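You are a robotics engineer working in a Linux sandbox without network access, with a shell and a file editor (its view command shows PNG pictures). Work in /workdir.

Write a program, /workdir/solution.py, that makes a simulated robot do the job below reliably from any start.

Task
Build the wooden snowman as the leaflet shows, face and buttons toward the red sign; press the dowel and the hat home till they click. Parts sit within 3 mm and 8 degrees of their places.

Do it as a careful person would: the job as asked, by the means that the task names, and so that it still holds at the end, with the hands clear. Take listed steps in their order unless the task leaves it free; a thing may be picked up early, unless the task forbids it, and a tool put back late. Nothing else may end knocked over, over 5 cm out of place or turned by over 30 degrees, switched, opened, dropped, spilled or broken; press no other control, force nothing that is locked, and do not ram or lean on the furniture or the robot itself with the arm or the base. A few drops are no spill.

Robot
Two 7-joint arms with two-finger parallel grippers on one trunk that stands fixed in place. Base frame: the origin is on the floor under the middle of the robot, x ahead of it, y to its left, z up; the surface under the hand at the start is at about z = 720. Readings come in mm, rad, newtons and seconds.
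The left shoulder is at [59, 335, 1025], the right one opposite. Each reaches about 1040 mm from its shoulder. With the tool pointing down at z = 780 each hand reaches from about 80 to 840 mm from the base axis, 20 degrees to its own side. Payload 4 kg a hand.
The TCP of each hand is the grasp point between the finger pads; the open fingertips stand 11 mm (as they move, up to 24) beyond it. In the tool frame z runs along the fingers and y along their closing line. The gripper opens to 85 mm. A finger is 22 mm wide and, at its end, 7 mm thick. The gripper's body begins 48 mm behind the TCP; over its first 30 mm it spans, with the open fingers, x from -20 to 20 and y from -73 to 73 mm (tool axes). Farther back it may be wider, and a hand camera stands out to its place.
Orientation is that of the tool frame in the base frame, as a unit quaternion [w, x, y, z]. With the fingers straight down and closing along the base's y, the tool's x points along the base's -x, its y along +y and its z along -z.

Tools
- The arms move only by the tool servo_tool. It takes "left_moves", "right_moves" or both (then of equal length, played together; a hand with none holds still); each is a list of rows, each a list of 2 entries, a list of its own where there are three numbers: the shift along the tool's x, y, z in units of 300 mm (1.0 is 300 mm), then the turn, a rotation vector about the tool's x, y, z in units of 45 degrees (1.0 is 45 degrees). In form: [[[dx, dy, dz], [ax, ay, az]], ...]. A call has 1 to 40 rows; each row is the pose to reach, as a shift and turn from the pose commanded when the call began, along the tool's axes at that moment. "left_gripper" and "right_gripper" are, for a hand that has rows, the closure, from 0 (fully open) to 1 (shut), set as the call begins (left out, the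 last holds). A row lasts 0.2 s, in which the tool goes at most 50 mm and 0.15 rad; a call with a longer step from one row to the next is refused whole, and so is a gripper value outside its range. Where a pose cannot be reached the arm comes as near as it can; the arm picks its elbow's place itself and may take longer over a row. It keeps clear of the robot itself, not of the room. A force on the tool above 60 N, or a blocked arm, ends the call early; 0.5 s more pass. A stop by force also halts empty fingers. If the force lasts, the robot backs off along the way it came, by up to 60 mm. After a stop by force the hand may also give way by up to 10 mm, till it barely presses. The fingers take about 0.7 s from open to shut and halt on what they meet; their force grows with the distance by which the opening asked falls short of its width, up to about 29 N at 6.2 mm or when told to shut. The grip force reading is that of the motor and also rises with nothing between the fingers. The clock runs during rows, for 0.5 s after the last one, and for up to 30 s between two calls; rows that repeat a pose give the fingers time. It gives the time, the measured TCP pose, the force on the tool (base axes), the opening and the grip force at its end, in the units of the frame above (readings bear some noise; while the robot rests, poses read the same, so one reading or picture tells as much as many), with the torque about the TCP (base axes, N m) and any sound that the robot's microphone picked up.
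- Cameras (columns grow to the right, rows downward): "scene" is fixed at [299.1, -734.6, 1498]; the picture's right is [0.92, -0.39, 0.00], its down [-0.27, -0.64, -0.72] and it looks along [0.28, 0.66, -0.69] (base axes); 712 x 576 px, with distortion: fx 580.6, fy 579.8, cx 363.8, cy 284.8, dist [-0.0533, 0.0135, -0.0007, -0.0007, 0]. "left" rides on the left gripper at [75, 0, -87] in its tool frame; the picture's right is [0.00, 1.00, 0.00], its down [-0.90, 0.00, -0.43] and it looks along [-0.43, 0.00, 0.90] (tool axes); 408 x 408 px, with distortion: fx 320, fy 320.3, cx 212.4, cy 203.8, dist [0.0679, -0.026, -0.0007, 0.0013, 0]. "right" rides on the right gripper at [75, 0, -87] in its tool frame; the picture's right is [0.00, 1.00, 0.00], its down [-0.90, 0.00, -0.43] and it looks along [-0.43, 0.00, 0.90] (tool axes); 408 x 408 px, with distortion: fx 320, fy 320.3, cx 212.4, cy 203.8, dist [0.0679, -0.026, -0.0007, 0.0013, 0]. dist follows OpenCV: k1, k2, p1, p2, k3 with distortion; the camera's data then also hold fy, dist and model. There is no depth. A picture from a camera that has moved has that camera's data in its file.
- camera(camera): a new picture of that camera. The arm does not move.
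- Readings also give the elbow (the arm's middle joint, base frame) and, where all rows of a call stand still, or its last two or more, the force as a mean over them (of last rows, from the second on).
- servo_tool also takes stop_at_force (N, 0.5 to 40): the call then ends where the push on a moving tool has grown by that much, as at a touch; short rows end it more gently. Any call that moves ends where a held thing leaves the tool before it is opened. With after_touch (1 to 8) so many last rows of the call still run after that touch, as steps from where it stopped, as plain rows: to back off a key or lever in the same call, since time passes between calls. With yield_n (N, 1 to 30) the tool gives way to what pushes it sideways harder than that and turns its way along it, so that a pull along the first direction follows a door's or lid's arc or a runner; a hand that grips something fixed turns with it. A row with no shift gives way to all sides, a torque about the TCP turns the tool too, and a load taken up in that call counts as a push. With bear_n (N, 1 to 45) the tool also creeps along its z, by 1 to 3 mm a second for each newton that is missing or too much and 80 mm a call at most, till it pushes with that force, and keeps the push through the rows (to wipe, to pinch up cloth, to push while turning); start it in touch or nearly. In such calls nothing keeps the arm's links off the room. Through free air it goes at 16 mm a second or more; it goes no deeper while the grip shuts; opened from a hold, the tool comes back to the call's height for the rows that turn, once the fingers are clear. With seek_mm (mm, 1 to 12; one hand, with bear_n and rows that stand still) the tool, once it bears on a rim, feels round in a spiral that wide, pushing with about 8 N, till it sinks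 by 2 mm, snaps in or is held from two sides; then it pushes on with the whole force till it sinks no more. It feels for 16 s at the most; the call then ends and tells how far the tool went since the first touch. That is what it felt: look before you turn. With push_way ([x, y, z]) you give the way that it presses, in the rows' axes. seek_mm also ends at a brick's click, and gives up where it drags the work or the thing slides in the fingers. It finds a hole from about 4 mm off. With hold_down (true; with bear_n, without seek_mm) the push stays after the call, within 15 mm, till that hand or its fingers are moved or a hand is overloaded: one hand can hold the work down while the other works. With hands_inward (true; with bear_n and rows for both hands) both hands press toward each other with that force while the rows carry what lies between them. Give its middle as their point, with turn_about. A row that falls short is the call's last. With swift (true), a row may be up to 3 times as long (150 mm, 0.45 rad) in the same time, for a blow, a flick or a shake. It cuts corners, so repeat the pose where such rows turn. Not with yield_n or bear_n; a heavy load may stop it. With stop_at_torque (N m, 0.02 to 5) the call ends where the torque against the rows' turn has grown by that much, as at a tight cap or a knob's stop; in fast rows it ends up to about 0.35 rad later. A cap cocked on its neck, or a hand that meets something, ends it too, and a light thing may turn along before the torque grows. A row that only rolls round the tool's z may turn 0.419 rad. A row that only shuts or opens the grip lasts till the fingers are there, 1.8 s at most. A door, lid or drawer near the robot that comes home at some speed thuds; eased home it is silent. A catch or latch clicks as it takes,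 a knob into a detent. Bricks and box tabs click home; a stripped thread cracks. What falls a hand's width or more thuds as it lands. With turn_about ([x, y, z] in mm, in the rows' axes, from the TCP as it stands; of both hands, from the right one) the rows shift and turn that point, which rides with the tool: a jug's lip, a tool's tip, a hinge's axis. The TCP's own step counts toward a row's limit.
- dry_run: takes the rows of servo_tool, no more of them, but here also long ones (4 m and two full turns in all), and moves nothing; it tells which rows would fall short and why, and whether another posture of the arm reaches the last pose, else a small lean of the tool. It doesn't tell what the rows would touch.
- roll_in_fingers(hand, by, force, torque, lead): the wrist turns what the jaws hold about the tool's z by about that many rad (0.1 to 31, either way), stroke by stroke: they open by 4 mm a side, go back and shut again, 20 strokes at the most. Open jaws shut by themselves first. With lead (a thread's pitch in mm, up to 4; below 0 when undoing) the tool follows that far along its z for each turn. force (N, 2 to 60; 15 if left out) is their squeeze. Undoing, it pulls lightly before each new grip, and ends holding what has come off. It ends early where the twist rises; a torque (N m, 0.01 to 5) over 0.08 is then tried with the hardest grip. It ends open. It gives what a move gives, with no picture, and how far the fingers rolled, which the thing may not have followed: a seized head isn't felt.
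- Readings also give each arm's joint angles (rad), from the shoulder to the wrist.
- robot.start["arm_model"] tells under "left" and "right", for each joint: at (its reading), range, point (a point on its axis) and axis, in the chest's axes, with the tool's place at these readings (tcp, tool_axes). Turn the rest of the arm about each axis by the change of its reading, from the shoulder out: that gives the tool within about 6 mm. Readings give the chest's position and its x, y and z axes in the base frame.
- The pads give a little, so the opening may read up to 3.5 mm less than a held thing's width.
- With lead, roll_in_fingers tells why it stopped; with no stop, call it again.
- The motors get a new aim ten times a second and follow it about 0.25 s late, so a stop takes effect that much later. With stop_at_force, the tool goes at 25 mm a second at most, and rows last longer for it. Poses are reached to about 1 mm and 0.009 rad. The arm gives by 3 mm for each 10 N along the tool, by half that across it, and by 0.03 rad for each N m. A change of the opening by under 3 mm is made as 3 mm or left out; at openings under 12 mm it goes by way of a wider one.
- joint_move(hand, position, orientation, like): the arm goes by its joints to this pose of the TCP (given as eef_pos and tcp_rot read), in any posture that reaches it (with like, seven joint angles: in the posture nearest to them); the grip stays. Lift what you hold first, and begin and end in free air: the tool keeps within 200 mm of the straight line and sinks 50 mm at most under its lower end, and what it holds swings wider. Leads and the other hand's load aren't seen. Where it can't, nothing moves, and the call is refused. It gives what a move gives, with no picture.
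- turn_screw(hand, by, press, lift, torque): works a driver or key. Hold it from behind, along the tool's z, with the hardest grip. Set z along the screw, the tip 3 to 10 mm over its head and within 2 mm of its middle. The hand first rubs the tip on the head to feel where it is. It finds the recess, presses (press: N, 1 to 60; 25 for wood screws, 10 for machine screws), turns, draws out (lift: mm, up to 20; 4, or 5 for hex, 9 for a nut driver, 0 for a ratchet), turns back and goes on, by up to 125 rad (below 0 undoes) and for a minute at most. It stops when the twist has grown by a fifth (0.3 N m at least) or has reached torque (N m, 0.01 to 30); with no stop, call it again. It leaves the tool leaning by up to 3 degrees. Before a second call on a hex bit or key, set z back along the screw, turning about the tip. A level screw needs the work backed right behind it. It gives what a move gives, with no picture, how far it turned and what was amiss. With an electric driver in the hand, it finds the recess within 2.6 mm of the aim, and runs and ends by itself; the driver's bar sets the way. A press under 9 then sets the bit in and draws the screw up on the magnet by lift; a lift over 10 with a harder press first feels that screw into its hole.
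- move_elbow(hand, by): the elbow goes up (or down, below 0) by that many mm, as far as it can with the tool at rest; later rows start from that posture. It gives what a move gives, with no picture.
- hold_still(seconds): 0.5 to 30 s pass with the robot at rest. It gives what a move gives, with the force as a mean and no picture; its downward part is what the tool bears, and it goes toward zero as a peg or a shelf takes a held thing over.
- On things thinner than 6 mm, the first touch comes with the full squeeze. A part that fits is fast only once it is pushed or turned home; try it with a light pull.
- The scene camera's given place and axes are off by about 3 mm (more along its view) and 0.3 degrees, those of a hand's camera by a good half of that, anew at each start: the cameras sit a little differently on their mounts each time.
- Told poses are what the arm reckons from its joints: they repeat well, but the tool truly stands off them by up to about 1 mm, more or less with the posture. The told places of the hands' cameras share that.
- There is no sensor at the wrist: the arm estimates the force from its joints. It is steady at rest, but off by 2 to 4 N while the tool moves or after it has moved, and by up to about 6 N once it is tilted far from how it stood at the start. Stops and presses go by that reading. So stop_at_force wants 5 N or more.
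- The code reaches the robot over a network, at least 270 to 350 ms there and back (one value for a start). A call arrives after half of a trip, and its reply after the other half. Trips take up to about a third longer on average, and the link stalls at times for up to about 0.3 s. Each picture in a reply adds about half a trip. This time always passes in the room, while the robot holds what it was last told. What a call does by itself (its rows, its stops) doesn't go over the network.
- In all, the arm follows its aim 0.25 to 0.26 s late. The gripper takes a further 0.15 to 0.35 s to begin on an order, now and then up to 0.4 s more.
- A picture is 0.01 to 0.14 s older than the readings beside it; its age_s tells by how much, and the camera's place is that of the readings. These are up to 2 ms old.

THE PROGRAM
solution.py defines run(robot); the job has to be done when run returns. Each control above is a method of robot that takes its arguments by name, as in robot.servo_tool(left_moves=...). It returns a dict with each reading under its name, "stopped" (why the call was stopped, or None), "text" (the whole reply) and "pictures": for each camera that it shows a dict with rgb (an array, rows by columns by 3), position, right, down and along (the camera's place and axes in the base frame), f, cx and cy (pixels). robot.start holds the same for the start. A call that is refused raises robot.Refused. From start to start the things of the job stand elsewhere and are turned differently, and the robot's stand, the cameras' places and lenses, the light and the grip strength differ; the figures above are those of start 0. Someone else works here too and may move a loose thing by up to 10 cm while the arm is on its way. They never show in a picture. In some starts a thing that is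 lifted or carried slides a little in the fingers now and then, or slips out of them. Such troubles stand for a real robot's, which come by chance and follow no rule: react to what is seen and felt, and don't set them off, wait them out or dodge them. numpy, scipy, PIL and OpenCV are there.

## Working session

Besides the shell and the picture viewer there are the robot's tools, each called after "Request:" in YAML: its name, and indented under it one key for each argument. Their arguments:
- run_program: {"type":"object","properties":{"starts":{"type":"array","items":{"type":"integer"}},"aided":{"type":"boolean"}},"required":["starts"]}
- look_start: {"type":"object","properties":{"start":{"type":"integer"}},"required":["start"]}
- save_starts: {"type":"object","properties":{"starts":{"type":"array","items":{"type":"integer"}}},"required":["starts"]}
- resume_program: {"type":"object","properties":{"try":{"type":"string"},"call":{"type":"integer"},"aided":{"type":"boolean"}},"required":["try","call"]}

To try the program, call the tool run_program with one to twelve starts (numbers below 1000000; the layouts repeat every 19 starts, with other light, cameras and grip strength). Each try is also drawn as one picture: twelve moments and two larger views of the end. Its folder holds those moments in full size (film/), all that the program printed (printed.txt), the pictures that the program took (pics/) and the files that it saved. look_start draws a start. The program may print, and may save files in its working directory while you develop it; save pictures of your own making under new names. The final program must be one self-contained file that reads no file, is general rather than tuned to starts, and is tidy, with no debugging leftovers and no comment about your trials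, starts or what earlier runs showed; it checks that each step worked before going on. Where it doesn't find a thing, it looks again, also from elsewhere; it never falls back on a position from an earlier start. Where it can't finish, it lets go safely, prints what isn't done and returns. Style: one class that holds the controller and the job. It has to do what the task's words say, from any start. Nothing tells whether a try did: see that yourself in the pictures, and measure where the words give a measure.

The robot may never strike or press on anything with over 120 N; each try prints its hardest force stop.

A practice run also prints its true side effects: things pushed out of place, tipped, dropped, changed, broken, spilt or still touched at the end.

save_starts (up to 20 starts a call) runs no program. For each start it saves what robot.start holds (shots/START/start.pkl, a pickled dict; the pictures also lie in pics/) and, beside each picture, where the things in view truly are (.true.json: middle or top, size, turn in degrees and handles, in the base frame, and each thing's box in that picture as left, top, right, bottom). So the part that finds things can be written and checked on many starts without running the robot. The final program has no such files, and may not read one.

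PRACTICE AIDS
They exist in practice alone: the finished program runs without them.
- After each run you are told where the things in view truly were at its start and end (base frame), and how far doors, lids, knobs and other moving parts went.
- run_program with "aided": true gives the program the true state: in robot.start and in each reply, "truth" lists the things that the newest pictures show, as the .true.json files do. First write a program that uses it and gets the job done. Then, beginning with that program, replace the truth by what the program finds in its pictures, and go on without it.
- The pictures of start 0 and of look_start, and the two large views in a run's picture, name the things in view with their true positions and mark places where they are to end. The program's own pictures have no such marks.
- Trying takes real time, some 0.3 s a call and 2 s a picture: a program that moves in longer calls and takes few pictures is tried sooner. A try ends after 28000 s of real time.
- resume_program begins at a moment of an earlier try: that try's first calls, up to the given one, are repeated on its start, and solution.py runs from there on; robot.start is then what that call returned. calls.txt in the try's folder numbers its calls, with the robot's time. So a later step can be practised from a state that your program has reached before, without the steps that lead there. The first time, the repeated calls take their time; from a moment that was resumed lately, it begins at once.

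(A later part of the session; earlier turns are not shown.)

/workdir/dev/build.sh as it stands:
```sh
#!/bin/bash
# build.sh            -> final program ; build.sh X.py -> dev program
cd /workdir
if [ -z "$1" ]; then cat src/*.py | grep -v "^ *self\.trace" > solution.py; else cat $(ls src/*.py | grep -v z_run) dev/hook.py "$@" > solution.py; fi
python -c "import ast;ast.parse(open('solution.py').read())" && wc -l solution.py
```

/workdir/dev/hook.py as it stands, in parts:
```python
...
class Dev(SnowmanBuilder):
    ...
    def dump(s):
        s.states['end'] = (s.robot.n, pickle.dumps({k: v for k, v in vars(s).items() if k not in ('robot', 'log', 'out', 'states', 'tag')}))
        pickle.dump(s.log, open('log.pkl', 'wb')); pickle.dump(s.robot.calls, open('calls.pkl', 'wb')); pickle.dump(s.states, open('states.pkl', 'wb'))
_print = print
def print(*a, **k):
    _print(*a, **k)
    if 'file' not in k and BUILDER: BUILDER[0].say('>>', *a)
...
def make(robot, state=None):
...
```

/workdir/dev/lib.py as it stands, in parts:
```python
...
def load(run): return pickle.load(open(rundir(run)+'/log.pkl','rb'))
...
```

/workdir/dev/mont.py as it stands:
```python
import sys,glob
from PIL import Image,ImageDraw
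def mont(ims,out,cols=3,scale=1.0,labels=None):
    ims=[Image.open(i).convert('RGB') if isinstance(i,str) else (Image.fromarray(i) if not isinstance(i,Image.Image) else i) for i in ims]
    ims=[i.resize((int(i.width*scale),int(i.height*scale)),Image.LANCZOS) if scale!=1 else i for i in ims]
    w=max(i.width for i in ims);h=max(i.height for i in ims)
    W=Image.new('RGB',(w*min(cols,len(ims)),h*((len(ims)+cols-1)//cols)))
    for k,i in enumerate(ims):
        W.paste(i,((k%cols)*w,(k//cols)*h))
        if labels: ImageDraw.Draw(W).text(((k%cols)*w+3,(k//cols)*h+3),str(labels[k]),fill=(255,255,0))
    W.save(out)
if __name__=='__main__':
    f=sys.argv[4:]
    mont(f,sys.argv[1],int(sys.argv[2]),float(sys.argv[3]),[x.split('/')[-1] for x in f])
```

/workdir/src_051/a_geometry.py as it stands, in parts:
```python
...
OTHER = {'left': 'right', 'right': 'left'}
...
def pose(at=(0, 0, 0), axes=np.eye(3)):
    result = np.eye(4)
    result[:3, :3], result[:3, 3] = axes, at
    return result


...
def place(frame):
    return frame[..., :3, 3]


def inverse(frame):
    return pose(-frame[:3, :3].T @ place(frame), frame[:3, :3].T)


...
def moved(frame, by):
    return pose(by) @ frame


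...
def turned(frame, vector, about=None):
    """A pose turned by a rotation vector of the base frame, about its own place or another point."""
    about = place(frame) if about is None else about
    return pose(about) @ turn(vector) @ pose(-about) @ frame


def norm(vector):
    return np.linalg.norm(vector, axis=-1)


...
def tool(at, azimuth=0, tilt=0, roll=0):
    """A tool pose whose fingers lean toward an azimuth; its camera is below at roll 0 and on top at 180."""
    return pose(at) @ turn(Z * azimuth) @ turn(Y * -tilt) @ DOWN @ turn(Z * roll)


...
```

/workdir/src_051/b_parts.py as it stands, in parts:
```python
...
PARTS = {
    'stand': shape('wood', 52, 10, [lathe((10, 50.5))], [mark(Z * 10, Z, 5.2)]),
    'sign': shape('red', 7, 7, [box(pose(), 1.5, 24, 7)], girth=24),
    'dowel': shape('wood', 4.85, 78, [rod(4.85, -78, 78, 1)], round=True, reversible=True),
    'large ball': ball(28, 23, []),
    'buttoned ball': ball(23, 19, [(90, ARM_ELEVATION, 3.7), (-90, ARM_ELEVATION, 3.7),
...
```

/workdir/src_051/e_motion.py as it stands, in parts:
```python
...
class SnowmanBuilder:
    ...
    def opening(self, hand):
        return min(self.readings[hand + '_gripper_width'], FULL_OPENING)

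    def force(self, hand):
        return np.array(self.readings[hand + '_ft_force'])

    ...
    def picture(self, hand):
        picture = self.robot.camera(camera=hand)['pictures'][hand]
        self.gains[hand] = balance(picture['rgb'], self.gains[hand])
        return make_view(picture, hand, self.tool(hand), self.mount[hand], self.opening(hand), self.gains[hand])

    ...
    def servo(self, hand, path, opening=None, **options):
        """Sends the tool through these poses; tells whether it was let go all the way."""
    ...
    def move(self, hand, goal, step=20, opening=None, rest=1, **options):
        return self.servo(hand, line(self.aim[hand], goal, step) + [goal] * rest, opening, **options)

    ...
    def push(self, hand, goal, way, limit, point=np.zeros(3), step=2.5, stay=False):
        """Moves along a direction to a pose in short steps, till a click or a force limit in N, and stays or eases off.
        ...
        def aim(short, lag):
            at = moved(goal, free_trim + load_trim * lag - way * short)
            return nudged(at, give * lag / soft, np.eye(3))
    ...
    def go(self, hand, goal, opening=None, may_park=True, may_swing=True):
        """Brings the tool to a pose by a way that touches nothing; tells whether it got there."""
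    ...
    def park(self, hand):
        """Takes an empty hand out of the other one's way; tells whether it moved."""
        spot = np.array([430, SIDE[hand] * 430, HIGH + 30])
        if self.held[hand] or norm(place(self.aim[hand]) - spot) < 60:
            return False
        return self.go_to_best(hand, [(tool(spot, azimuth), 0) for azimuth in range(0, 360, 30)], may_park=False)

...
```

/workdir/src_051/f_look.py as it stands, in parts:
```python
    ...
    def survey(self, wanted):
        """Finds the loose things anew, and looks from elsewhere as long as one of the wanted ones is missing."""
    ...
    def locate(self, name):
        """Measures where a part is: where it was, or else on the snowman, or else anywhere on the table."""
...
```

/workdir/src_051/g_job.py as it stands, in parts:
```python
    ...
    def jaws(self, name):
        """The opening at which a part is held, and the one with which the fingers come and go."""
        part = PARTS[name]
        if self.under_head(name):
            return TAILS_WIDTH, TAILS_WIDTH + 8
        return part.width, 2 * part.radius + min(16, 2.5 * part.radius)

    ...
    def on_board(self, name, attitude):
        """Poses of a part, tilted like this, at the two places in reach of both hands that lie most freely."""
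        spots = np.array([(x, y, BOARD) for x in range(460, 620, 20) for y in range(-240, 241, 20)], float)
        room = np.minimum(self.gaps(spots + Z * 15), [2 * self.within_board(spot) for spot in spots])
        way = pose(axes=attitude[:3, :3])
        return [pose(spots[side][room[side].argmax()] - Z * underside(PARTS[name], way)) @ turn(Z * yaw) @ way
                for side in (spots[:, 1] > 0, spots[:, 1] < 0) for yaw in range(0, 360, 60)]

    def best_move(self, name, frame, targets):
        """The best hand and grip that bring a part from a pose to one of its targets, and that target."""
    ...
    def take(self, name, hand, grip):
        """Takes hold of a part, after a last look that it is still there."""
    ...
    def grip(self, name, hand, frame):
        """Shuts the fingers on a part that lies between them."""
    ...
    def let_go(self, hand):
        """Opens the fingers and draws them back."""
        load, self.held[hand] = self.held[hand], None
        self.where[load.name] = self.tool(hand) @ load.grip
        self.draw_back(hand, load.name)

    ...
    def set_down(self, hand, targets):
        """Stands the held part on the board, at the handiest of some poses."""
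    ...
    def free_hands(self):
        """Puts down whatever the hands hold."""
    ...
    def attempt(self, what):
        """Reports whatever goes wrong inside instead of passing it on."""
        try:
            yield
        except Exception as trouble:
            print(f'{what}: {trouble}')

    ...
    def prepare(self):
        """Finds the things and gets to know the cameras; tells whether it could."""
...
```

View /workdir/v/a.png

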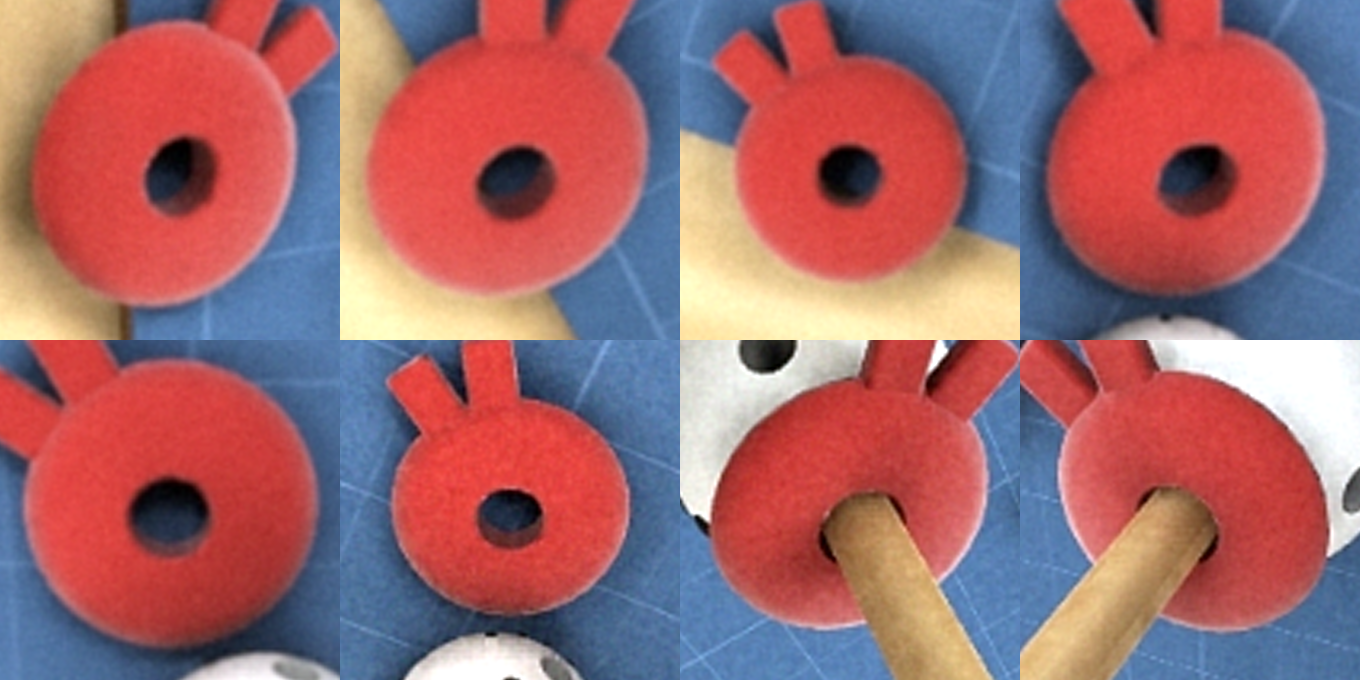

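```bash
cd /workdir; cat > dev/x10.py <<'E'
import random
_holds = holds
VAR = dict(tilt=None, deeper=0)
def holds(name, on_rest, under_head):
    H = _holds(name, on_rest, under_head)
    if name != 'scarf': return H
    return [(h, s, c + 300 * (abs(math.degrees(math.acos(min(1, -h[2, 2]))) - VAR['tilt']) > 1)) for h, s, c in H]
def run(robot):
    b = make(robot)
    try:
        b.prepare()
        rng = random.Random(int(place(b.where['scarf'])[0] * 1000))
        variants = [(t, w, d) for t in (0, 15) for w in (36.5, 34.5) for d in (0, 1)]
        rng.shuffle(variants)
        for t, w, d in variants:
            with b.attempt('cycle'):
                b.free_hands()
                VAR.update(tilt=t)
                PARTS['scarf'].width = w
                b.locate('scarf')
                frame = b.where['scarf']
                plan = b.best_move('scarf', frame, lambda *_: [(at, 0) for at in b.on_board('scarf', pose())])
                hand = plan.hand
                b.park(OTHER[hand])
                b.take('scarf', hand, moved(plan.grip, -Z * d))
                tt = math.degrees(math.acos(min(1, abs(plan.grip[2, 2]))))
                w0, f0, fz = b.opening(hand), b.readings[hand + '_finger_force'], b.force(hand)[2]
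                b.move(hand, moved(b.aim[hand], Z * 25), step=10)
                def inhand():
                    v = b.picture(hand)
                    T = truth_poses_(b.robot.truth)
                    return None if T is None else (place(inverse(b.tool(hand)) @ pose(T[0])).round(1), T[1])
                first = inhand()
                start = b.aim[hand]
                x, y = place(start)[:2]
                n = 0
                for k in range(3):
                    for goal in (moved(turned(start, Z * 70), np.array([600 - x, (-100 if y > 50 else 250) - y, 170])), moved(start, Z * 30)):
                        n += b.go(hand, goal)
                last = inhand()
                f1 = b.readings[hand + '_finger_force']
                lost = last is None or norm(last[0] - [0, 0, 20]) > 15
                _print(f'RES tilt {tt:.0f} ask {w - 1} deeper {d} {hand[0]} w {w0:.1f} f {f0:.1f}->{f1:.1f} fz {fz:.1f} moves {n} first {first} last {last}', 'LOST' if lost else '')
                if lost:
                    b.held[hand] = None
                    b.survey(['scarf'])
                else:
                    b.set_down(hand, [plan.target])
                    b.let_go(hand)
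    finally:
        b.dump()
def truth_poses_(truth):
    for t in truth:
        if 'scarf' in t['name']: return np.array(t['centre'], float), t['tilt']
E
dev/build.sh dev/x10.py
```

```text
2096 solution.py
```

Request:
run_program:
  starts: [203,208,202,206,39,40]
  aided: true

```text
start 203: the program ran to its end; ended at 665 s after 294 calls; force stops 0; side effects: none; picture: runs/053_start203/film.png
truly, at the start (base frame, mm): large ball middle [687.0, 76.0, 749.0], turned -77.0 degrees; buttoned ball middle [536.0, 1.0, 745.0], turned 81.0 degrees; felt scarf middle [603.0, 317.0, 730.0], turned -165.0 degrees; snowman head middle [605.0, -3.0, 742.0], turned 79.0 degrees; hat brim middle [705.0, -335.0, 737.0], turned -90.0 degrees; carrot nose middle [585.0, 155.0, 742.0], turned 180.0 degrees; twig arm middle [565.0, 247.0, 742.0], turned 90.0 degrees; twig arm middle [575.0, -447.0, 742.0], turned -90.0 degrees; long dowel middle [715.0, -235.0, 804.0], turned -180.0 degrees; hat crown middle [615.0, -447.0, 739.0], turned 174.0 degrees; log stand middle [645.0, -115.0, 743.0], turned -90.0 degrees; snowman project board middle [625.0, -115.0, 738.0], turned -90.0 degrees
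truly, at the end (base frame, mm): large ball middle [687.0, 76.0, 749.0], turned -77.0 degrees; buttoned ball middle [536.0, 1.0, 745.0], turned 81.0 degrees; felt scarf middle [524.0, 105.0, 730.0], turned 161.0 degrees; snowman head middle [605.0, -3.0, 742.0], turned 79.0 degrees; hat brim middle [705.0, -335.0, 737.0], turned -90.0 degrees; carrot nose middle [585.0, 155.0, 742.0], turned -180.0 degrees; twig arm middle [565.0, 247.0, 742.0], turned 90.0 degrees; twig arm middle [575.0, -447.0, 742.0], turned -90.0 degrees; long dowel middle [715.0, -235.0, 804.0], turned 180.0 degrees; hat crown middle [615.0, -447.0, 739.0], turned 174.0 degrees; snowman project board middle [625.0, -115.0, 738.0], turned -90.0 degrees; log stand middle [645.0, -115.0, 743.0], turned -90.0 degrees; snowman leaflet middle [906.0, -96.0, 853.0], turned -93.0 degrees
RES tilt 15 ask 33.5 deeper 0 l w 34.0 f 3.2->2.8 fz 1.3 moves 3 first (array([-1.5,  3.1, 21.7]), 0) last (array([-1.7,  3.5, 21.8]), 0) 
RES tilt 0 ask 33.5 deeper 1 r w 34.0 f 2.7->1.9 fz -0.1 moves 6 first (array([-4.8, -2.5, 19.4]), 0) last (array([-5.5, -2.5, 18.4]), 4) 
RES tilt 15 ask 35.5 deeper 1 r w 36.0 f 1.5->0.1 fz -2.0 moves 6 first (array([-0.3,  2.6, 21.4]), 1) last (array([-122.5,  -10.8,   38.7]), 150) LOST
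cycle: the fingers met something on their way to the scarf
RES tilt 15 ask 35.5 deeper 0 r w 36.0 f 1.4->0.9 fz -0.6 moves 3 first (array([-0.2,  3.1, 22.6]), 150) last (array([-0.8,  3.2, 22.2]), 150) 
RES tilt 0 ask 35.5 deeper 0 r w 36.5 f 0.9->0.0 fz 2.9 moves 6 first (array([-5.4,  0.3, 44.6]), 180) last (array([-4.6,  0.1, 74.4]), 180) LOST
RES tilt 15 ask 33.5 deeper 1 l w 34.8 f 2.8->2.4 fz 1.8 moves 6 first (array([-1.4, -1.5, 21.9]), 179) last (array([-1. , -1.5, 22.2]), 179) 
RES tilt 0 ask 33.5 deeper 0 l w 34.5 f 3.3->2.1 fz 0.4 moves 6 first (array([-5.5, -2.5, 21.2]), 179) last (array([-5.4, -2.3, 21. ]), 179)

start 208: the program ran to its end; ended at 540 s after 281 calls; force stops 0; side effects: none; picture: runs/053_start208/film.png
truly, at the start (base frame, mm): large ball middle [752.0, 124.0, 749.0], turned 6.0 degrees; buttoned ball middle [533.0, -310.0, 745.0], turned 66.0 degrees; felt scarf middle [527.0, 147.0, 730.0], turned 65.0 degrees; snowman head middle [609.0, -264.0, 742.0], turned 109.0 degrees; hat brim middle [705.0, -335.0, 737.0], turned -90.0 degrees; carrot nose middle [585.0, 155.0, 742.0], turned 180.0 degrees; twig arm middle [565.0, 247.0, 742.0], turned 90.0 degrees; twig arm middle [575.0, -447.0, 742.0], turned -90.0 degrees; long dowel middle [715.0, -235.0, 804.0], turned 180.0 degrees; hat crown middle [677.0, -496.0, 739.0], turned -30.0 degrees; log stand middle [645.0, -115.0, 743.0], turned -90.0 degrees; snowman project board middle [625.0, -115.0, 738.0], turned -90.0 degrees
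truly, at the end (base frame, mm): large ball middle [752.0, 124.0, 749.0], turned 6.0 degrees; buttoned ball middle [533.0, -310.0, 745.0], turned 66.0 degrees; felt scarf middle [601.0, 66.0, 730.0], turned -30.0 degrees; snowman head middle [609.0, -264.0, 742.0], turned 109.0 degrees; hat brim middle [705.0, -335.0, 737.0], turned -90.0 degrees; carrot nose middle [585.0, 155.0, 742.0], turned -180.0 degrees; twig arm middle [565.0, 247.0, 742.0], turned 90.0 degrees; twig arm middle [575.0, -447.0, 742.0], turned -90.0 degrees; long dowel middle [715.0, -235.0, 804.0], turned 180.0 degrees; hat crown middle [677.0, -496.0, 739.0], turned -30.0 degrees; log stand middle [645.0, -115.0, 743.0], turned -90.0 degrees; snowman project board middle [625.0, -115.0, 738.0], turned -90.0 degrees
RES tilt 0 ask 35.5 deeper 0 l w 36.7 f 1.4->2.0 fz 1.3 moves 6 first (array([ 5.4,  3.4, 19.1]), 0) last (array([ 6. ,  3. , 18.9]), 0) 
RES tilt 0 ask 33.5 deeper 0 l w 34.7 f 3.3->2.6 fz 3.1 moves 6 first (array([ 5.1,  2.5, 20.1]), 0) last (array([ 5.1,  3.2, 20.6]), 0) 
RES tilt 0 ask 33.5 deeper 1 l w 34.7 f 3.1->2.0 fz 1.8 moves 6 first (array([ 6.2,  0.6, 18.7]), 1) last (array([ 5.7,  1.2, 19.2]), 1) 
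RES tilt 15 ask 33.5 deeper 1 l w 34.4 f 3.4->2.6 fz 2.6 moves 6 first (array([ 0.4, -1. , 21.3]), 1) last (array([ 0.5, -0.9, 21.2]), 2) 
cycle: the fingers missed the scarf
RES tilt 15 ask 35.5 deeper 1 l w 36.0 f 2.0->1.7 fz 1.7 moves 3 first (array([-9.2, -3.1, 19.7]), 0) last (array([-9. , -3. , 18.8]), 0) 
RES tilt 0 ask 35.5 deeper 1 l w 35.6 f 1.7->1.8 fz -0.2 moves 6 first (array([-5. , -3.4, 18.5]), 0) last (array([-5. , -3.2, 18.8]), 0) 
RES tilt 15 ask 33.5 deeper 0 r w 32.8 f 5.8->0.0 fz 0.2 moves 6 first (array([-6.7,  4.3, 45.8]), 0) last (array([-14.9,   4.4,  74. ]), 0) LOST

start 202: the program ran to its end; ended at 601 s after 294 calls; force stops 0; side effects: none; picture: runs/053_start202/film.png
truly, at the start (base frame, mm): large ball middle [620.0, 38.0, 749.0], turned 47.0 degrees; buttoned ball middle [472.0, -452.0, 745.0], turned 18.0 degrees; felt scarf middle [455.0, 219.0, 730.0], turned 145.0 degrees; snowman head middle [509.0, 18.0, 742.0], turned 30.0 degrees; hat brim middle [655.0, -335.0, 737.0], turned -90.0 degrees; carrot nose middle [535.0, 155.0, 742.0], turned 180.0 degrees; twig arm middle [515.0, 247.0, 742.0], turned 90.0 degrees; twig arm middle [525.0, -447.0, 742.0], turned -90.0 degrees; long dowel middle [665.0, -235.0, 804.0], turned -180.0 degrees; hat crown middle [628.0, -447.0, 739.0], turned 52.0 degrees; log stand middle [595.0, -115.0, 743.0], turned -90.0 degrees; snowman project board middle [575.0, -115.0, 738.0], turned -90.0 degrees; snowman leaflet middle [864.0, -157.0, 853.0], turned -89.0 degrees
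truly, at the end (base frame, mm): large ball middle [620.0, 38.0, 749.0], turned 47.0 degrees; buttoned ball middle [472.0, -452.0, 745.0], turned 18.0 degrees; felt scarf middle [495.0, -242.0, 730.0], turned 90.0 degrees; snowman head middle [509.0, 18.0, 742.0], turned 30.0 degrees; hat brim middle [655.0, -335.0, 737.0], turned -90.0 degrees; carrot nose middle [535.0, 155.0, 742.0], turned -180.0 degrees; twig arm middle [515.0, 247.0, 742.0], turned 90.0 degrees; twig arm middle [525.0, -447.0, 742.0], turned -90.0 degrees; long dowel middle [665.0, -235.0, 804.0], turned 180.0 degrees; hat crown middle [628.0, -447.0, 739.0], turned 52.0 degrees; snowman project board middle [575.0, -115.0, 738.0], turned -90.0 degrees; log stand middle [595.0, -115.0, 743.0], turned -90.0 degrees; snowman leaflet middle [864.0, -157.0, 853.0], turned -89.0 degrees
RES tilt 15 ask 33.5 deeper 1 l w 34.0 f 3.1->1.6 fz 1.3 moves 6 first (array([ 0.5,  2. , 21.9]), 1) last (array([ 1. ,  1.2, 23.4]), 3) 
RES tilt 0 ask 35.5 deeper 1 l w 36.1 f 2.0->1.0 fz 2.3 moves 6 first (array([ 4.7,  3. , 18.7]), 0) last (array([ 4.7,  2.8, 19.1]), 1) 
RES tilt 15 ask 33.5 deeper 0 l w 34.0 f 3.5->3.4 fz 1.7 moves 3 first (array([ 0.3,  0.6, 22.2]), 2) last (array([ 1. ,  0.8, 23.2]), 2) 
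RES tilt 0 ask 33.5 deeper 0 l w 34.0 f 1.9->2.1 fz 2.5 moves 3 first (array([-5.1, -3.1, 20.6]), 0) last (array([-4.9, -3.2, 20.7]), 0) 
RES tilt 0 ask 35.5 deeper 0 l w 35.6 f 1.5->1.0 fz 2.3 moves 6 first (array([ 4. ,  3.9, 20.4]), 0) last (array([ 4.1,  3.6, 19.6]), 1) 
RES tilt 0 ask 33.5 deeper 1 l w 34.5 f 2.3->2.2 fz 1.7 moves 6 first (array([ 5.2,  1.7, 18.7]), 1) last (array([ 5.3,  2.1, 17.1]), 7) 
RES tilt 15 ask 35.5 deeper 0 r w 35.6 f 1.4->0.0 fz -0.3 moves 6 first (array([-8.6,  1.9, 20. ]), 1) last (array([-92. , 162. ,  53.8]), 0) LOST
RES tilt 15 ask 35.5 deeper 1 r w 36.3 f 0.7->0.7 fz -0.8 moves 3 first (array([-9.7,  1.5, 18.1]), 5) last (array([-10.2,   1.9,  17.7]), 5)

start 206: the program ran to its end; ended at 624 s after 297 calls; force stops 0; side effects: none; picture: runs/053_start206/film.png
truly, at the start (base frame, mm): large ball middle [697.0, 123.0, 749.0], turned -78.0 degrees; buttoned ball middle [440.0, -86.0, 745.0], turned -94.0 degrees; felt scarf middle [422.0, 219.0, 729.0], turned 101.0 degrees; snowman head middle [496.0, 18.0, 742.0], turned -92.0 degrees; hat brim middle [655.0, -335.0, 737.0], turned -90.0 degrees; carrot nose middle [535.0, 155.0, 742.0], turned 180.0 degrees; twig arm middle [515.0, 247.0, 742.0], turned 90.0 degrees; twig arm middle [525.0, -447.0, 742.0], turned -90.0 degrees; long dowel middle [665.0, -235.0, 804.0], turned -180.0 degrees; hat crown middle [590.0, -388.0, 739.0], turned -54.0 degrees; log stand middle [595.0, -115.0, 743.0], turned -90.0 degrees; snowman project board middle [575.0, -115.0, 738.0], turned -90.0 degrees
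truly, at the end (base frame, mm): large ball middle [697.0, 123.0, 749.0], turned -78.0 degrees; buttoned ball middle [440.0, -86.0, 745.0], turned -94.0 degrees; felt scarf middle [603.0, 64.0, 730.0], turned -90.0 degrees; snowman head middle [496.0, 18.0, 742.0], turned -92.0 degrees; hat brim middle [655.0, -335.0, 737.0], turned -90.0 degrees; carrot nose middle [535.0, 155.0, 742.0], turned -180.0 degrees; twig arm middle [515.0, 247.0, 742.0], turned 90.0 degrees; twig arm middle [525.0, -447.0, 742.0], turned -90.0 degrees; long dowel middle [665.0, -235.0, 804.0], turned -180.0 degrees; hat crown middle [590.0, -388.0, 739.0], turned -54.0 degrees; log stand middle [595.0, -115.0, 743.0], turned -90.0 degrees; snowman project board middle [575.0, -115.0, 738.0], turned -90.0 degrees; snowman leaflet middle [848.0, -115.0, 853.0], turned -91.0 degrees
RES tilt 0 ask 35.5 deeper 0 r w 36.5 f 2.8->2.0 fz 2.9 moves 6 first (array([-5.3,  2. , 19.5]), 17) last (array([-5.2,  1.8, 19.3]), 17) 
RES tilt 15 ask 35.5 deeper 0 l w 36.0 f 1.7->1.6 fz 2.5 moves 3 first (array([-1. , -1.6, 22. ]), 2) last (array([-1.1, -1.3, 21.9]), 2) 
RES tilt 0 ask 35.5 deeper 1 l w 36.5 f 2.5->1.4 fz 5.0 moves 6 first (array([ 6. , -1.1, 19.5]), 0) last (array([ 6.1, -2. , 18.5]), 1) 
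RES tilt 15 ask 33.5 deeper 1 l w 34.5 f 3.5->0.0 fz 3.0 moves 6 first (array([-0.1, -0.5, 21.8]), 1) last (array([-17.5, -10.6,  72.8]), 0) LOST
RES tilt 15 ask 35.5 deeper 1 l w 35.1 f 14.5->2.0 fz 3.3 moves 3 first (array([-10. ,   0.6,  20.2]), 1) last (array([-9.7,  1. , 19.4]), 1) 
RES tilt 15 ask 33.5 deeper 0 l w 34.5 f 3.4->2.6 fz 0.0 moves 3 first (array([-10.6,  -3.1,  19.8]), 0) last (array([-10.2,  -2.8,  19.7]), 0) 
RES tilt 0 ask 33.5 deeper 0 l w 34.5 f 2.5->1.8 fz 2.1 moves 6 first (array([ 5.4,  1.6, 19.6]), 1) last (array([ 5.9,  0.7, 19.2]), 1) 
RES tilt 0 ask 33.5 deeper 1 l w 34.5 f 2.6->2.6 fz 1.9 moves 6 first (array([ 5.1,  4.4, 19.7]), 0) last (array([ 5.7,  4.2, 18.6]), 0)

start 39: the program ran to its end; ended at 582 s after 285 calls; force stops 0; side effects: none; picture: runs/053_start39/film.png
truly, at the start (base frame, mm): large ball middle [644.0, 58.0, 749.0], turned -107.0 degrees; buttoned ball middle [434.0, -125.0, 745.0], turned -71.0 degrees; felt scarf middle [665.0, 297.0, 730.0], turned 118.0 degrees; snowman head middle [472.0, 55.0, 742.0], turned 160.0 degrees; hat brim middle [655.0, -285.0, 737.0], turned -90.0 degrees; carrot nose middle [535.0, 205.0, 742.0], turned 180.0 degrees; twig arm middle [515.0, 297.0, 742.0], turned 90.0 degrees; twig arm middle [525.0, -397.0, 742.0], turned -90.0 degrees; long dowel middle [665.0, -185.0, 804.0], turned 180.0 degrees; hat crown middle [671.0, -455.0, 739.0], turned -57.0 degrees; log stand middle [595.0, -65.0, 743.0], turned -90.0 degrees; snowman project board middle [575.0, -65.0, 738.0], turned -90.0 degrees
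truly, at the end (base frame, mm): large ball middle [644.0, 58.0, 749.0], turned -107.0 degrees; buttoned ball middle [434.0, -125.0, 745.0], turned -71.0 degrees; felt scarf middle [480.0, 145.0, 730.0], turned -30.0 degrees; snowman head middle [472.0, 55.0, 742.0], turned 160.0 degrees; hat brim middle [655.0, -285.0, 737.0], turned -90.0 degrees; carrot nose middle [535.0, 205.0, 742.0], turned -180.0 degrees; twig arm middle [515.0, 297.0, 742.0], turned 90.0 degrees; twig arm middle [525.0, -397.0, 742.0], turned -90.0 degrees; long dowel middle [665.0, -185.0, 804.0], turned 180.0 degrees; hat crown middle [671.0, -455.0, 739.0], turned -57.0 degrees; snowman project board middle [575.0, -65.0, 738.0], turned -90.0 degrees; log stand middle [595.0, -65.0, 743.0], turned -90.0 degrees; snowman leaflet middle [865.0, -42.0, 853.0], turned -89.0 degrees
RES tilt 0 ask 33.5 deeper 1 l w 34.8 f 2.5->1.9 fz 1.4 moves 6 first (array([ 4.7, -2.7, 20.8]), 1) last (array([ 4.7, -1.6, 20.4]), 2) 
RES tilt 15 ask 33.5 deeper 0 l w 34.5 f 0.7->0.1 fz 2.4 moves 6 first (array([-5.9,  1.3, 45.7]), 0) last (array([-13.4,  -0.2,  75.1]), 0) LOST
RES tilt 15 ask 33.5 deeper 1 l w 34.5 f 3.8->3.1 fz 3.6 moves 3 first (array([-1.9,  4.2, 22.4]), 0) last (array([-1. ,  3.6, 22.5]), 0) 
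RES tilt 0 ask 35.5 deeper 0 l w 35.7 f 2.5->2.4 fz 0.7 moves 3 first (array([-4.2, -2.9, 20. ]), 0) last (array([-4.4, -3.4, 19.2]), 0) 
RES tilt 15 ask 35.5 deeper 1 l w 36.0 f 2.7->1.8 fz 4.0 moves 6 first (array([-8.7, -4.2, 19.3]), 0) last (array([-9.1, -4. , 19.6]), 3) 
RES tilt 0 ask 35.5 deeper 1 r w 36.0 f 2.4->1.7 fz 2.4 moves 6 first (array([ 5.8, -0.3, 19.4]), 0) last (array([ 6.4,  0.5, 19.3]), 2) 
RES tilt 15 ask 35.5 deeper 0 r w 35.7 f 2.4->2.5 fz 1.0 moves 3 first (array([ 0.3, -1.9, 22.8]), 3) last (array([ 0.4, -1.8, 22.3]), 3) 
RES tilt 0 ask 33.5 deeper 0 r w 33.9 f 3.1->2.6 fz 1.3 moves 6 first (array([ 4.1,  2.7, 20.2]), 1) last (array([ 3.7,  2.3, 18.3]), 7)

start 40: the program ran to its end; ended at 548 s after 278 calls; force stops 0; side effects: none; picture: runs/053_start40/film.png
truly, at the start (base frame, mm): large ball middle [616.0, 63.0, 749.0], turned 120.0 degrees; buttoned ball middle [468.0, -334.0, 745.0], turned -176.0 degrees; felt scarf middle [613.0, 285.0, 730.0], turned -152.0 degrees; snowman head middle [432.0, -205.0, 742.0], turned -155.0 degrees; hat brim middle [655.0, -285.0, 737.0], turned -90.0 degrees; carrot nose middle [535.0, 205.0, 742.0], turned 180.0 degrees; twig arm middle [515.0, 297.0, 742.0], turned 90.0 degrees; twig arm middle [525.0, -397.0, 742.0], turned -90.0 degrees; long dowel middle [665.0, -185.0, 804.0], turned 180.0 degrees; hat crown middle [612.0, -413.0, 739.0], turned -43.0 degrees; log stand middle [595.0, -65.0, 743.0], turned -90.0 degrees; snowman project board middle [575.0, -65.0, 738.0], turned -90.0 degrees; snowman leaflet middle [856.0, -39.0, 853.0], turned -93.0 degrees
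truly, at the end (base frame, mm): large ball middle [616.0, 63.0, 749.0], turned 120.0 degrees; buttoned ball middle [468.0, -334.0, 745.0], turned -176.0 degrees; felt scarf middle [572.0, 214.0, 730.0], turned 44.0 degrees; snowman head middle [432.0, -205.0, 742.0], turned -155.0 degrees; hat brim middle [655.0, -285.0, 737.0], turned -90.0 degrees; carrot nose middle [535.0, 205.0, 742.0], turned -180.0 degrees; twig arm middle [515.0, 297.0, 742.0], turned 90.0 degrees; twig arm middle [525.0, -397.0, 742.0], turned -90.0 degrees; long dowel middle [665.0, -185.0, 804.0], turned 180.0 degrees; hat crown middle [612.0, -413.0, 739.0], turned -43.0 degrees; log stand middle [595.0, -65.0, 743.0], turned -90.0 degrees; snowman project board middle [575.0, -65.0, 738.0], turned -90.0 degrees; snowman leaflet middle [856.0, -39.0, 853.0], turned -93.0 degrees
RES tilt 0 ask 33.5 deeper 0 l w 34.0 f 2.5->0.0 fz 1.9 moves 5 first (array([ 4.5,  4.1, 20.4]), 1) last None LOST
RES tilt 0 ask 35.5 deeper 0 l w 36.0 f 1.6->1.4 fz 2.4 moves 3 first (array([ 4. ,  2.5, 19.5]), 179) last (array([ 4. ,  2.2, 19.2]), 179) 
RES tilt 0 ask 35.5 deeper 1 r w 36.0 f 1.8->1.4 fz 1.9 moves 3 first (array([-5. , -1.8, 18.4]), 179) last (array([-4.8, -2.5, 18.4]), 179) 
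RES tilt 0 ask 33.5 deeper 1 r w 31.7 f 3.4->3.0 fz 1.8 moves 6 first (array([-5.7, -1.2, 19.9]), 180) last (array([-5.7, -1. , 19.4]), 180) 
RES tilt 15 ask 35.5 deeper 0 r w 36.0 f 3.0->1.8 fz 0.4 moves 3 first (array([-8.7,  2.1, 19.9]), 179) last (array([-8.8,  2.2, 19.6]), 179) 
RES tilt 15 ask 35.5 deeper 1 l w 36.0 f 3.0->1.5 fz 3.7 moves 6 first (array([-10.5,   1.6,  18.4]), 179) last (array([-10.2,   2.1,  18.6]), 179) 
RES tilt 15 ask 33.5 deeper 0 l w 34.0 f 3.2->2.1 fz 1.7 moves 3 first (array([-9.9,  2.5, 20.5]), 179) last (array([-9.7,  3. , 20.4]), 179) 
RES tilt 15 ask 33.5 deeper 1 l w 34.0 f 2.8->0.0 fz 3.0 moves 6 first (array([-10.6,   3. ,  18.9]), 179) last (array([ 115.2, -161.8,  108.8]), 180) LOST
```

```bash
cd /workdir; cat > dev/scarfcycles.py <<'E'
exec(open('/workdir/dev/lib.py').read())
for d in sorted(glob.glob(f'/workdir/runs/{int(sys.argv[1]):03d}*')):
    C=pickle.load(open(d+'/calls.pkl','rb'))
    for i,(n,name,k,aim,fn,r) in enumerate(C):
        for h in ('left','right'):
            g=k.get(h+'_gripper')
            if g is not None and fn=='grip' and C[i-1][4]!='grip':
                seq=[]
                for c in C[i:i+40]:
                    if c[4] in('draw_back','set_down') and len(seq)>2: break
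                    if c[1]!='camera' and (h+'_moves' in c[2] or c[2].get('hand')==h):
                        st=c[5]['stopped']
                        seq.append(f"{c[5][h+'_gripper_width']:.1f}/{c[5][h+'_finger_force']:.1f}"+(f"!{re.findall('row (.*?) ',st)[0]}of{c[2].get(h+'_moves')}" if st and 'row' in st else '!' if st else '')+('J' if c[1]=='joint_move' else ''))
                print(d.split('_')[-1],n,h[0],f'ask {85*(1-g):.1f} dt {r["clock"]-C[i-1][5]["clock"]:.1f}',' '.join(seq[:14]))
E
python dev/scarfcycles.py 53
```

```text
start202 40 l ask 33.5 dt 1.6 34.0/3.1 34.0/2.0 34.0/2.2 34.0/1.9 34.0/2.0 34.0/1.9 34.0/2.0 34.0/1.6 34.0/2.0
start202 71 l ask 35.5 dt 1.7 36.1/2.0 35.6/1.5 35.6/1.4 35.6/1.5J 35.6/1.1 35.6/1.1 35.6/1.7 35.6/1.0 35.6/1.0J 35.6/1.1 35.6/1.6 35.6/0.8 35.6/1.4 35.6/0.7J
start202 111 l ask 33.5 dt 1.7 34.0/3.5 34.0/2.8 34.0/2.3 34.0/2.3 34.0/3.4 34.0/2.5 34.0/2.3
start202 138 l ask 33.5 dt 1.9 34.0/1.9 34.0/1.7 34.0/1.5 34.0/2.0 34.0/2.1 34.0/1.8 34.0/2.4
start202 166 l ask 35.5 dt 1.8 35.6/1.5 35.6/1.3 35.6/1.4 35.6/1.2J 35.6/0.8 35.6/0.9 35.6/1.4 35.6/1.7 35.6/0.8J 35.6/1.1 35.6/1.0 35.6/1.4 35.6/1.2 35.6/1.2J
start202 205 l ask 33.5 dt 1.8 34.5/2.3 34.0/1.1 34.0/1.2 34.0/1.8J 34.0/1.8 34.0/1.9 34.0/1.3 34.0/1.7 34.0/1.6J 34.0/2.0 34.0/1.6 34.0/1.7 34.0/1.6 34.0/2.1J
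start202 246 r ask 35.5 dt 1.8 35.6/1.4 35.6/1.8 35.6/0.7 35.2/0.0!5of11 35.2/0.1 35.2/0.0 35.2/0.0 35.2/0.1 35.2/0.0 85.1/0.0 84.9/0.2 85.1/0.0 85.1/0.0 85.1/0.0
start202 277 r ask 35.5 dt 2.3 36.8/0.9!2of2 36.3/0.7 36.3/0.8 36.3/0.9 36.3/1.0 36.3/0.7 36.3/1.2
start203 41 l ask 33.5 dt 1.7 34.0/3.2 34.5/2.4 34.5/1.8 34.0/2.4 34.0/2.8 34.0/2.1
start203 69 r ask 33.5 dt 1.9 34.0/2.7 34.0/1.9 34.0/1.6 34.0/1.9 34.0/1.9 34.0/1.5 34.0/2.5 34.0/1.9 34.0/2.3
start203 117 r ask 35.5 dt 2.6 36.0/1.5 36.0/1.4 36.0/1.6 35.2/0.1!J 35.2/0.0 35.2/0.0 35.2/0.1 35.2/0.1 35.2/0.0 35.2/0.1 85.2/0.1 85.2/0.0 85.2/0.1J 85.2/0.2
start203 165 r ask 35.5 dt 1.8 36.0/1.4 36.0/1.3 36.0/1.3 36.0/1.4 36.0/0.9 36.0/1.2
start203 194 r ask 35.5 dt 1.8 36.5/0.9 45.2/0.2!2of4 35.5/0.0 35.5/0.1 35.5/0.0J 35.5/0.0 35.5/0.1 35.5/0.1 35.5/0.1 35.5/0.0 35.5/0.1 35.5/0.1 35.5/0.0 35.5/0.1
start203 235 l ask 33.5 dt 2.8 42.5/1.1!2of2 34.8/2.8 34.8/2.4 34.8/2.0 34.8/2.3 34.8/2.2 34.8/2.0 34.8/2.7 34.8/2.4 34.8/2.3
start203 267 l ask 33.5 dt 1.9 34.5/3.3 34.5/2.9 34.5/2.6 34.5/1.8 34.5/1.9 34.5/2.3 34.5/2.8 34.5/2.4 34.0/2.6 34.0/2.1 34.0/2.2 34.0/2.4 34.0/1.9 34.0/2.1
start206 42 r ask 35.5 dt 1.7 36.5/2.8 36.0/1.7 36.0/1.3 36.0/0.9 36.0/1.4 36.0/1.7 36.0/1.3 36.0/2.0 36.0/1.4 36.0/1.8
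start206 75 l ask 35.5 dt 1.9 36.0/1.7 36.0/1.6 36.0/1.5 36.0/1.3 36.0/1.6 36.0/2.2
start206 104 l ask 35.5 dt 1.7 36.5/2.5 36.0/1.4 36.0/1.3 36.0/1.8J 36.0/1.1 36.0/1.3 36.0/1.5 36.0/1.2 36.0/1.7J 36.0/1.0 36.0/1.3 36.0/1.5 36.0/1.8 36.0/1.6J
start206 142 l ask 33.5 dt 1.8 34.5/3.5 33.9/2.5 33.9/2.7 33.9/2.4 33.9/3.0 33.1/0.0!10of10 33.1/0.1 33.1/0.1 33.1/0.0 84.7/0.1 84.7/0.1 84.7/0.0 84.7/0.0 84.7/0.0
start206 174 l ask 35.5 dt 2.7 35.1/14.5 36.0/1.9!2of4 36.0/1.5 36.0/1.8 36.0/1.8 36.0/2.0 36.0/2.1
start206 202 l ask 33.5 dt 1.8 34.5/3.4 34.5/3.2 34.5/2.9 34.5/2.5 34.5/2.6 34.5/2.7
start206 229 l ask 33.5 dt 2.9 34.5/2.2!2of2 34.5/2.5 34.5/2.2 34.5/2.4 34.5/2.5J 34.5/2.3 34.5/1.9 34.5/2.2 34.5/2.0 34.5/2.7J 34.5/2.2 34.5/1.8 34.5/2.7 34.5/1.9
start206 269 l ask 33.5 dt 2.5 34.5/2.9!2of2 34.5/2.6 34.5/2.4 34.5/2.9 34.5/2.5J 34.5/2.1 34.5/1.8 34.5/3.0 34.5/2.4 34.5/2.3J 34.5/2.3 34.5/2.6 34.5/2.2 34.5/2.6
start208 39 l ask 35.5 dt 2.7 37.6/2.8!2of2 36.7/2.1!2of2 36.7/1.4 36.4/2.1 36.4/1.4 36.4/1.1J 36.4/1.0 36.4/1.3 36.4/1.1 36.4/1.0 36.4/1.3J 36.4/1.9 36.4/0.8 36.4/1.2
start208 79 l ask 33.5 dt 1.8 34.7/3.3 34.4/2.6 34.4/2.8 34.4/2.3 34.4/2.2 34.4/3.2 34.4/2.6 34.4/2.6 34.4/2.8 34.4/2.6
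start208 110 l ask 33.5 dt 1.8 34.7/3.1 34.4/2.1 34.4/2.3 34.4/1.9J 34.4/2.0 34.4/2.3 34.4/1.8 34.4/2.4 34.4/3.0J 34.4/2.4 34.4/1.7 34.4/2.0 34.4/2.0 34.4/2.3J
start208 152 l ask 33.5 dt 1.7 34.4/3.4 34.4/2.5 34.4/2.1 34.4/2.9 34.4/3.0 34.4/3.2 34.4/2.6 34.4/2.6 34.4/2.5
start208 183 l ask 35.5 dt 2.4 45.5/0.0!2of2 45.5/0.6!2of2 45.2/0.0!2of2
start208 199 l ask 35.5 dt 2.1 36.0/2.0 35.6/2.1 35.6/1.6 35.6/1.9 35.6/1.7 35.6/1.8
start208 226 l ask 35.5 dt 2.3 38.0/4.0!2of2 35.6/1.7 35.6/2.1 35.6/1.7 35.6/1.5 35.6/1.8 35.6/1.5 35.6/1.8 35.6/1.8 35.6/1.7
start208 260 r ask 33.5 dt 2.2 32.8/5.8 33.1/0.0!1of4 33.7/0.2 33.7/0.0 33.7/0.1 33.7/0.0 33.7/0.1 33.7/0.1 33.7/0.0 85.1/0.2 85.1/0.0 85.1/0.0
start39 39 l ask 33.5 dt 1.7 34.8/2.5 34.8/2.0 34.8/1.5 34.8/2.6 34.8/2.3 34.5/2.4 34.5/2.9 34.5/1.9 34.5/2.6
start39 70 l ask 33.5 dt 2.1 34.5/0.7 33.9/0.1!1of4 33.9/0.0 33.9/0.2 33.9/0.1 33.9/0.2 33.9/0.0 33.9/0.0 33.9/0.1 85.2/0.0 85.2/0.0 85.2/0.1 85.2/0.1 85.2/0.0
start39 115 l ask 33.5 dt 2.1 34.5/3.8 33.9/3.1 33.9/2.9 33.9/3.1 33.9/3.1 33.9/2.5
start39 142 l ask 35.5 dt 2.1 35.7/2.5 35.7/2.1 35.7/1.8 35.7/2.2 35.7/2.4 35.7/2.4 35.7/2.1
start39 169 l ask 35.5 dt 2.3 36.0/2.7 35.7/2.0 35.7/2.0 35.7/1.5 35.7/1.7 35.7/2.1 35.7/1.5 35.7/1.8 35.7/1.4 35.7/2.0
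start39 202 r ask 35.5 dt 2.4 36.0/2.4 35.7/1.6 35.7/2.1 35.7/1.7 35.7/1.9 35.7/2.2 35.7/2.3 35.7/1.2 35.7/1.7 35.7/1.7 35.7/2.3 35.7/1.9 35.7/1.8 35.7/1.7
start39 238 r ask 35.5 dt 2.1 35.7/2.4 35.7/2.7 35.7/1.9 35.7/2.4 35.7/2.5 35.7/2.5
start39 265 r ask 33.5 dt 2.3 33.9/3.1 33.9/2.9 33.9/2.7 33.9/2.3 33.9/2.4 33.9/3.0 33.9/2.8 33.9/2.6 33.9/2.3
start40 41 l ask 33.5 dt 1.7 34.0/2.5 34.0/2.4 34.0/2.2 34.0/2.1J 34.0/1.7 34.0/1.5 34.0/2.2 34.0/2.8 33.1/0.1!J 33.1/0.1 33.1/0.0 33.1/0.0J 33.1/0.0 33.1/0.0
start40 78 l ask 35.5 dt 1.9 36.0/1.6 36.0/1.4 36.0/0.9 36.0/1.8 36.0/1.4 36.0/0.9 36.0/0.9
start40 107 r ask 35.5 dt 1.7 36.0/1.8 36.0/1.1 36.0/1.2 36.0/1.6 36.0/1.4 36.0/1.4
start40 139 r ask 33.5 dt 2.1 31.7/3.4 31.7/4.4 31.7/3.0 31.7/3.1 31.7/3.6 31.7/3.1 31.7/3.0 31.7/3.0 31.7/3.0 31.7/3.5
start40 171 r ask 35.5 dt 1.6 36.0/3.0 36.0/1.9 36.0/1.9 36.0/1.8 36.0/1.8 36.0/2.0
start40 198 l ask 35.5 dt 1.7 36.0/3.0 36.0/2.6 36.0/2.0 36.0/1.6 36.0/1.9 36.0/1.4 36.0/1.5 36.0/1.5 36.0/1.8
start40 231 l ask 33.5 dt 1.9 34.0/3.2 34.0/2.7 34.0/2.1 34.0/2.5 34.0/2.1 34.0/2.2
start40 258 l ask 33.5 dt 1.9 34.0/2.8 34.0/1.9 34.0/1.4 34.0/1.7 33.1/0.2!11of11 33.1/0.0 33.1/0.1 33.1/0.0 33.1/0.0 85.1/0.0 85.1/0.0 85.1/0.1
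```

```bash
cd /workdir; cat > dev/x11.py <<'E'
import random
_holds = holds
VAR = dict(tilt=None, deeper=0)
def holds(name, on_rest, under_head):
    H = _holds(name, on_rest, under_head)
    if name != 'scarf': return H
    return [(h, s, c + 300 * (abs(math.degrees(math.acos(min(1, -h[2, 2]))) - VAR['tilt']) > 1)) for h, s, c in H]
def grip(self, name, hand, frame):
    width = self.jaws(name)[0]
    seq = []
    def rec(ok): seq.append(f"{self.opening(hand):.1f}/{self.readings[hand + '_finger_force']:.1f}{'' if ok else '!'}")
    if VAR['stage']: rec(self.servo(hand, [self.aim[hand]] * 2, VAR['stage']))
    rec(self.servo(hand, [self.aim[hand]] * 2, width - 1))
    for _ in range(4): rec(self.servo(hand, [self.aim[hand]] * 2))
    VAR['seq'] = ' '.join(seq)
    grip = inverse(self.tool(hand)) @ frame
    self.held[hand] = Record(name=name, grip=moved(grip, -Y * grip[1, 3]), width=self.opening(hand), taken_at=self.tool(hand))
    del self.where[name]
Dev.grip = grip
def run(robot):
    b = make(robot)
    try:
        b.prepare()
        rng = random.Random(int(place(b.where['scarf'])[0] * 1000))
        variants = [(t, st) for t in (0, 15) for st in (0, 43)] * 3
        rng.shuffle(variants)
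        for t, st in variants:
            with b.attempt('cycle'):
                b.free_hands()
                VAR.update(tilt=t, stage=st)
                b.locate('scarf')
                frame = b.where['scarf']
                plan = b.best_move('scarf', frame, lambda *_: [(frame, 0)])
                hand = plan.hand
                b.park(OTHER[hand])
                b.take('scarf', hand, plan.grip)
                tt = math.degrees(math.acos(min(1, abs(plan.grip[2, 2]))))
                b.move(hand, moved(b.aim[hand], Z * 25), step=10)
                v = b.picture(hand)
                T = truth_poses_(b.robot.truth)
                first = place(inverse(b.tool(hand)) @ pose(T[0])).round(1)
                lost = norm(first - [0, 0, 20]) > 15
                _print(f'RES t{tt:.0f} s{st} {hand[0]}', VAR['seq'], f'z {first[2]} tilt {T[1]}', 'LOST' if lost else '')
                b.push(hand, moved(b.aim[hand], -Z * 24), -Z, 3, step=8)
                b.let_go(hand)
    finally:
        b.dump()
def truth_poses_(truth):
    for t in truth:
        if 'scarf' in t['name']: return np.array(t['centre'], float), t['tilt']
E
dev/build.sh dev/x11.py
```

```text
2092 solution.py
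```

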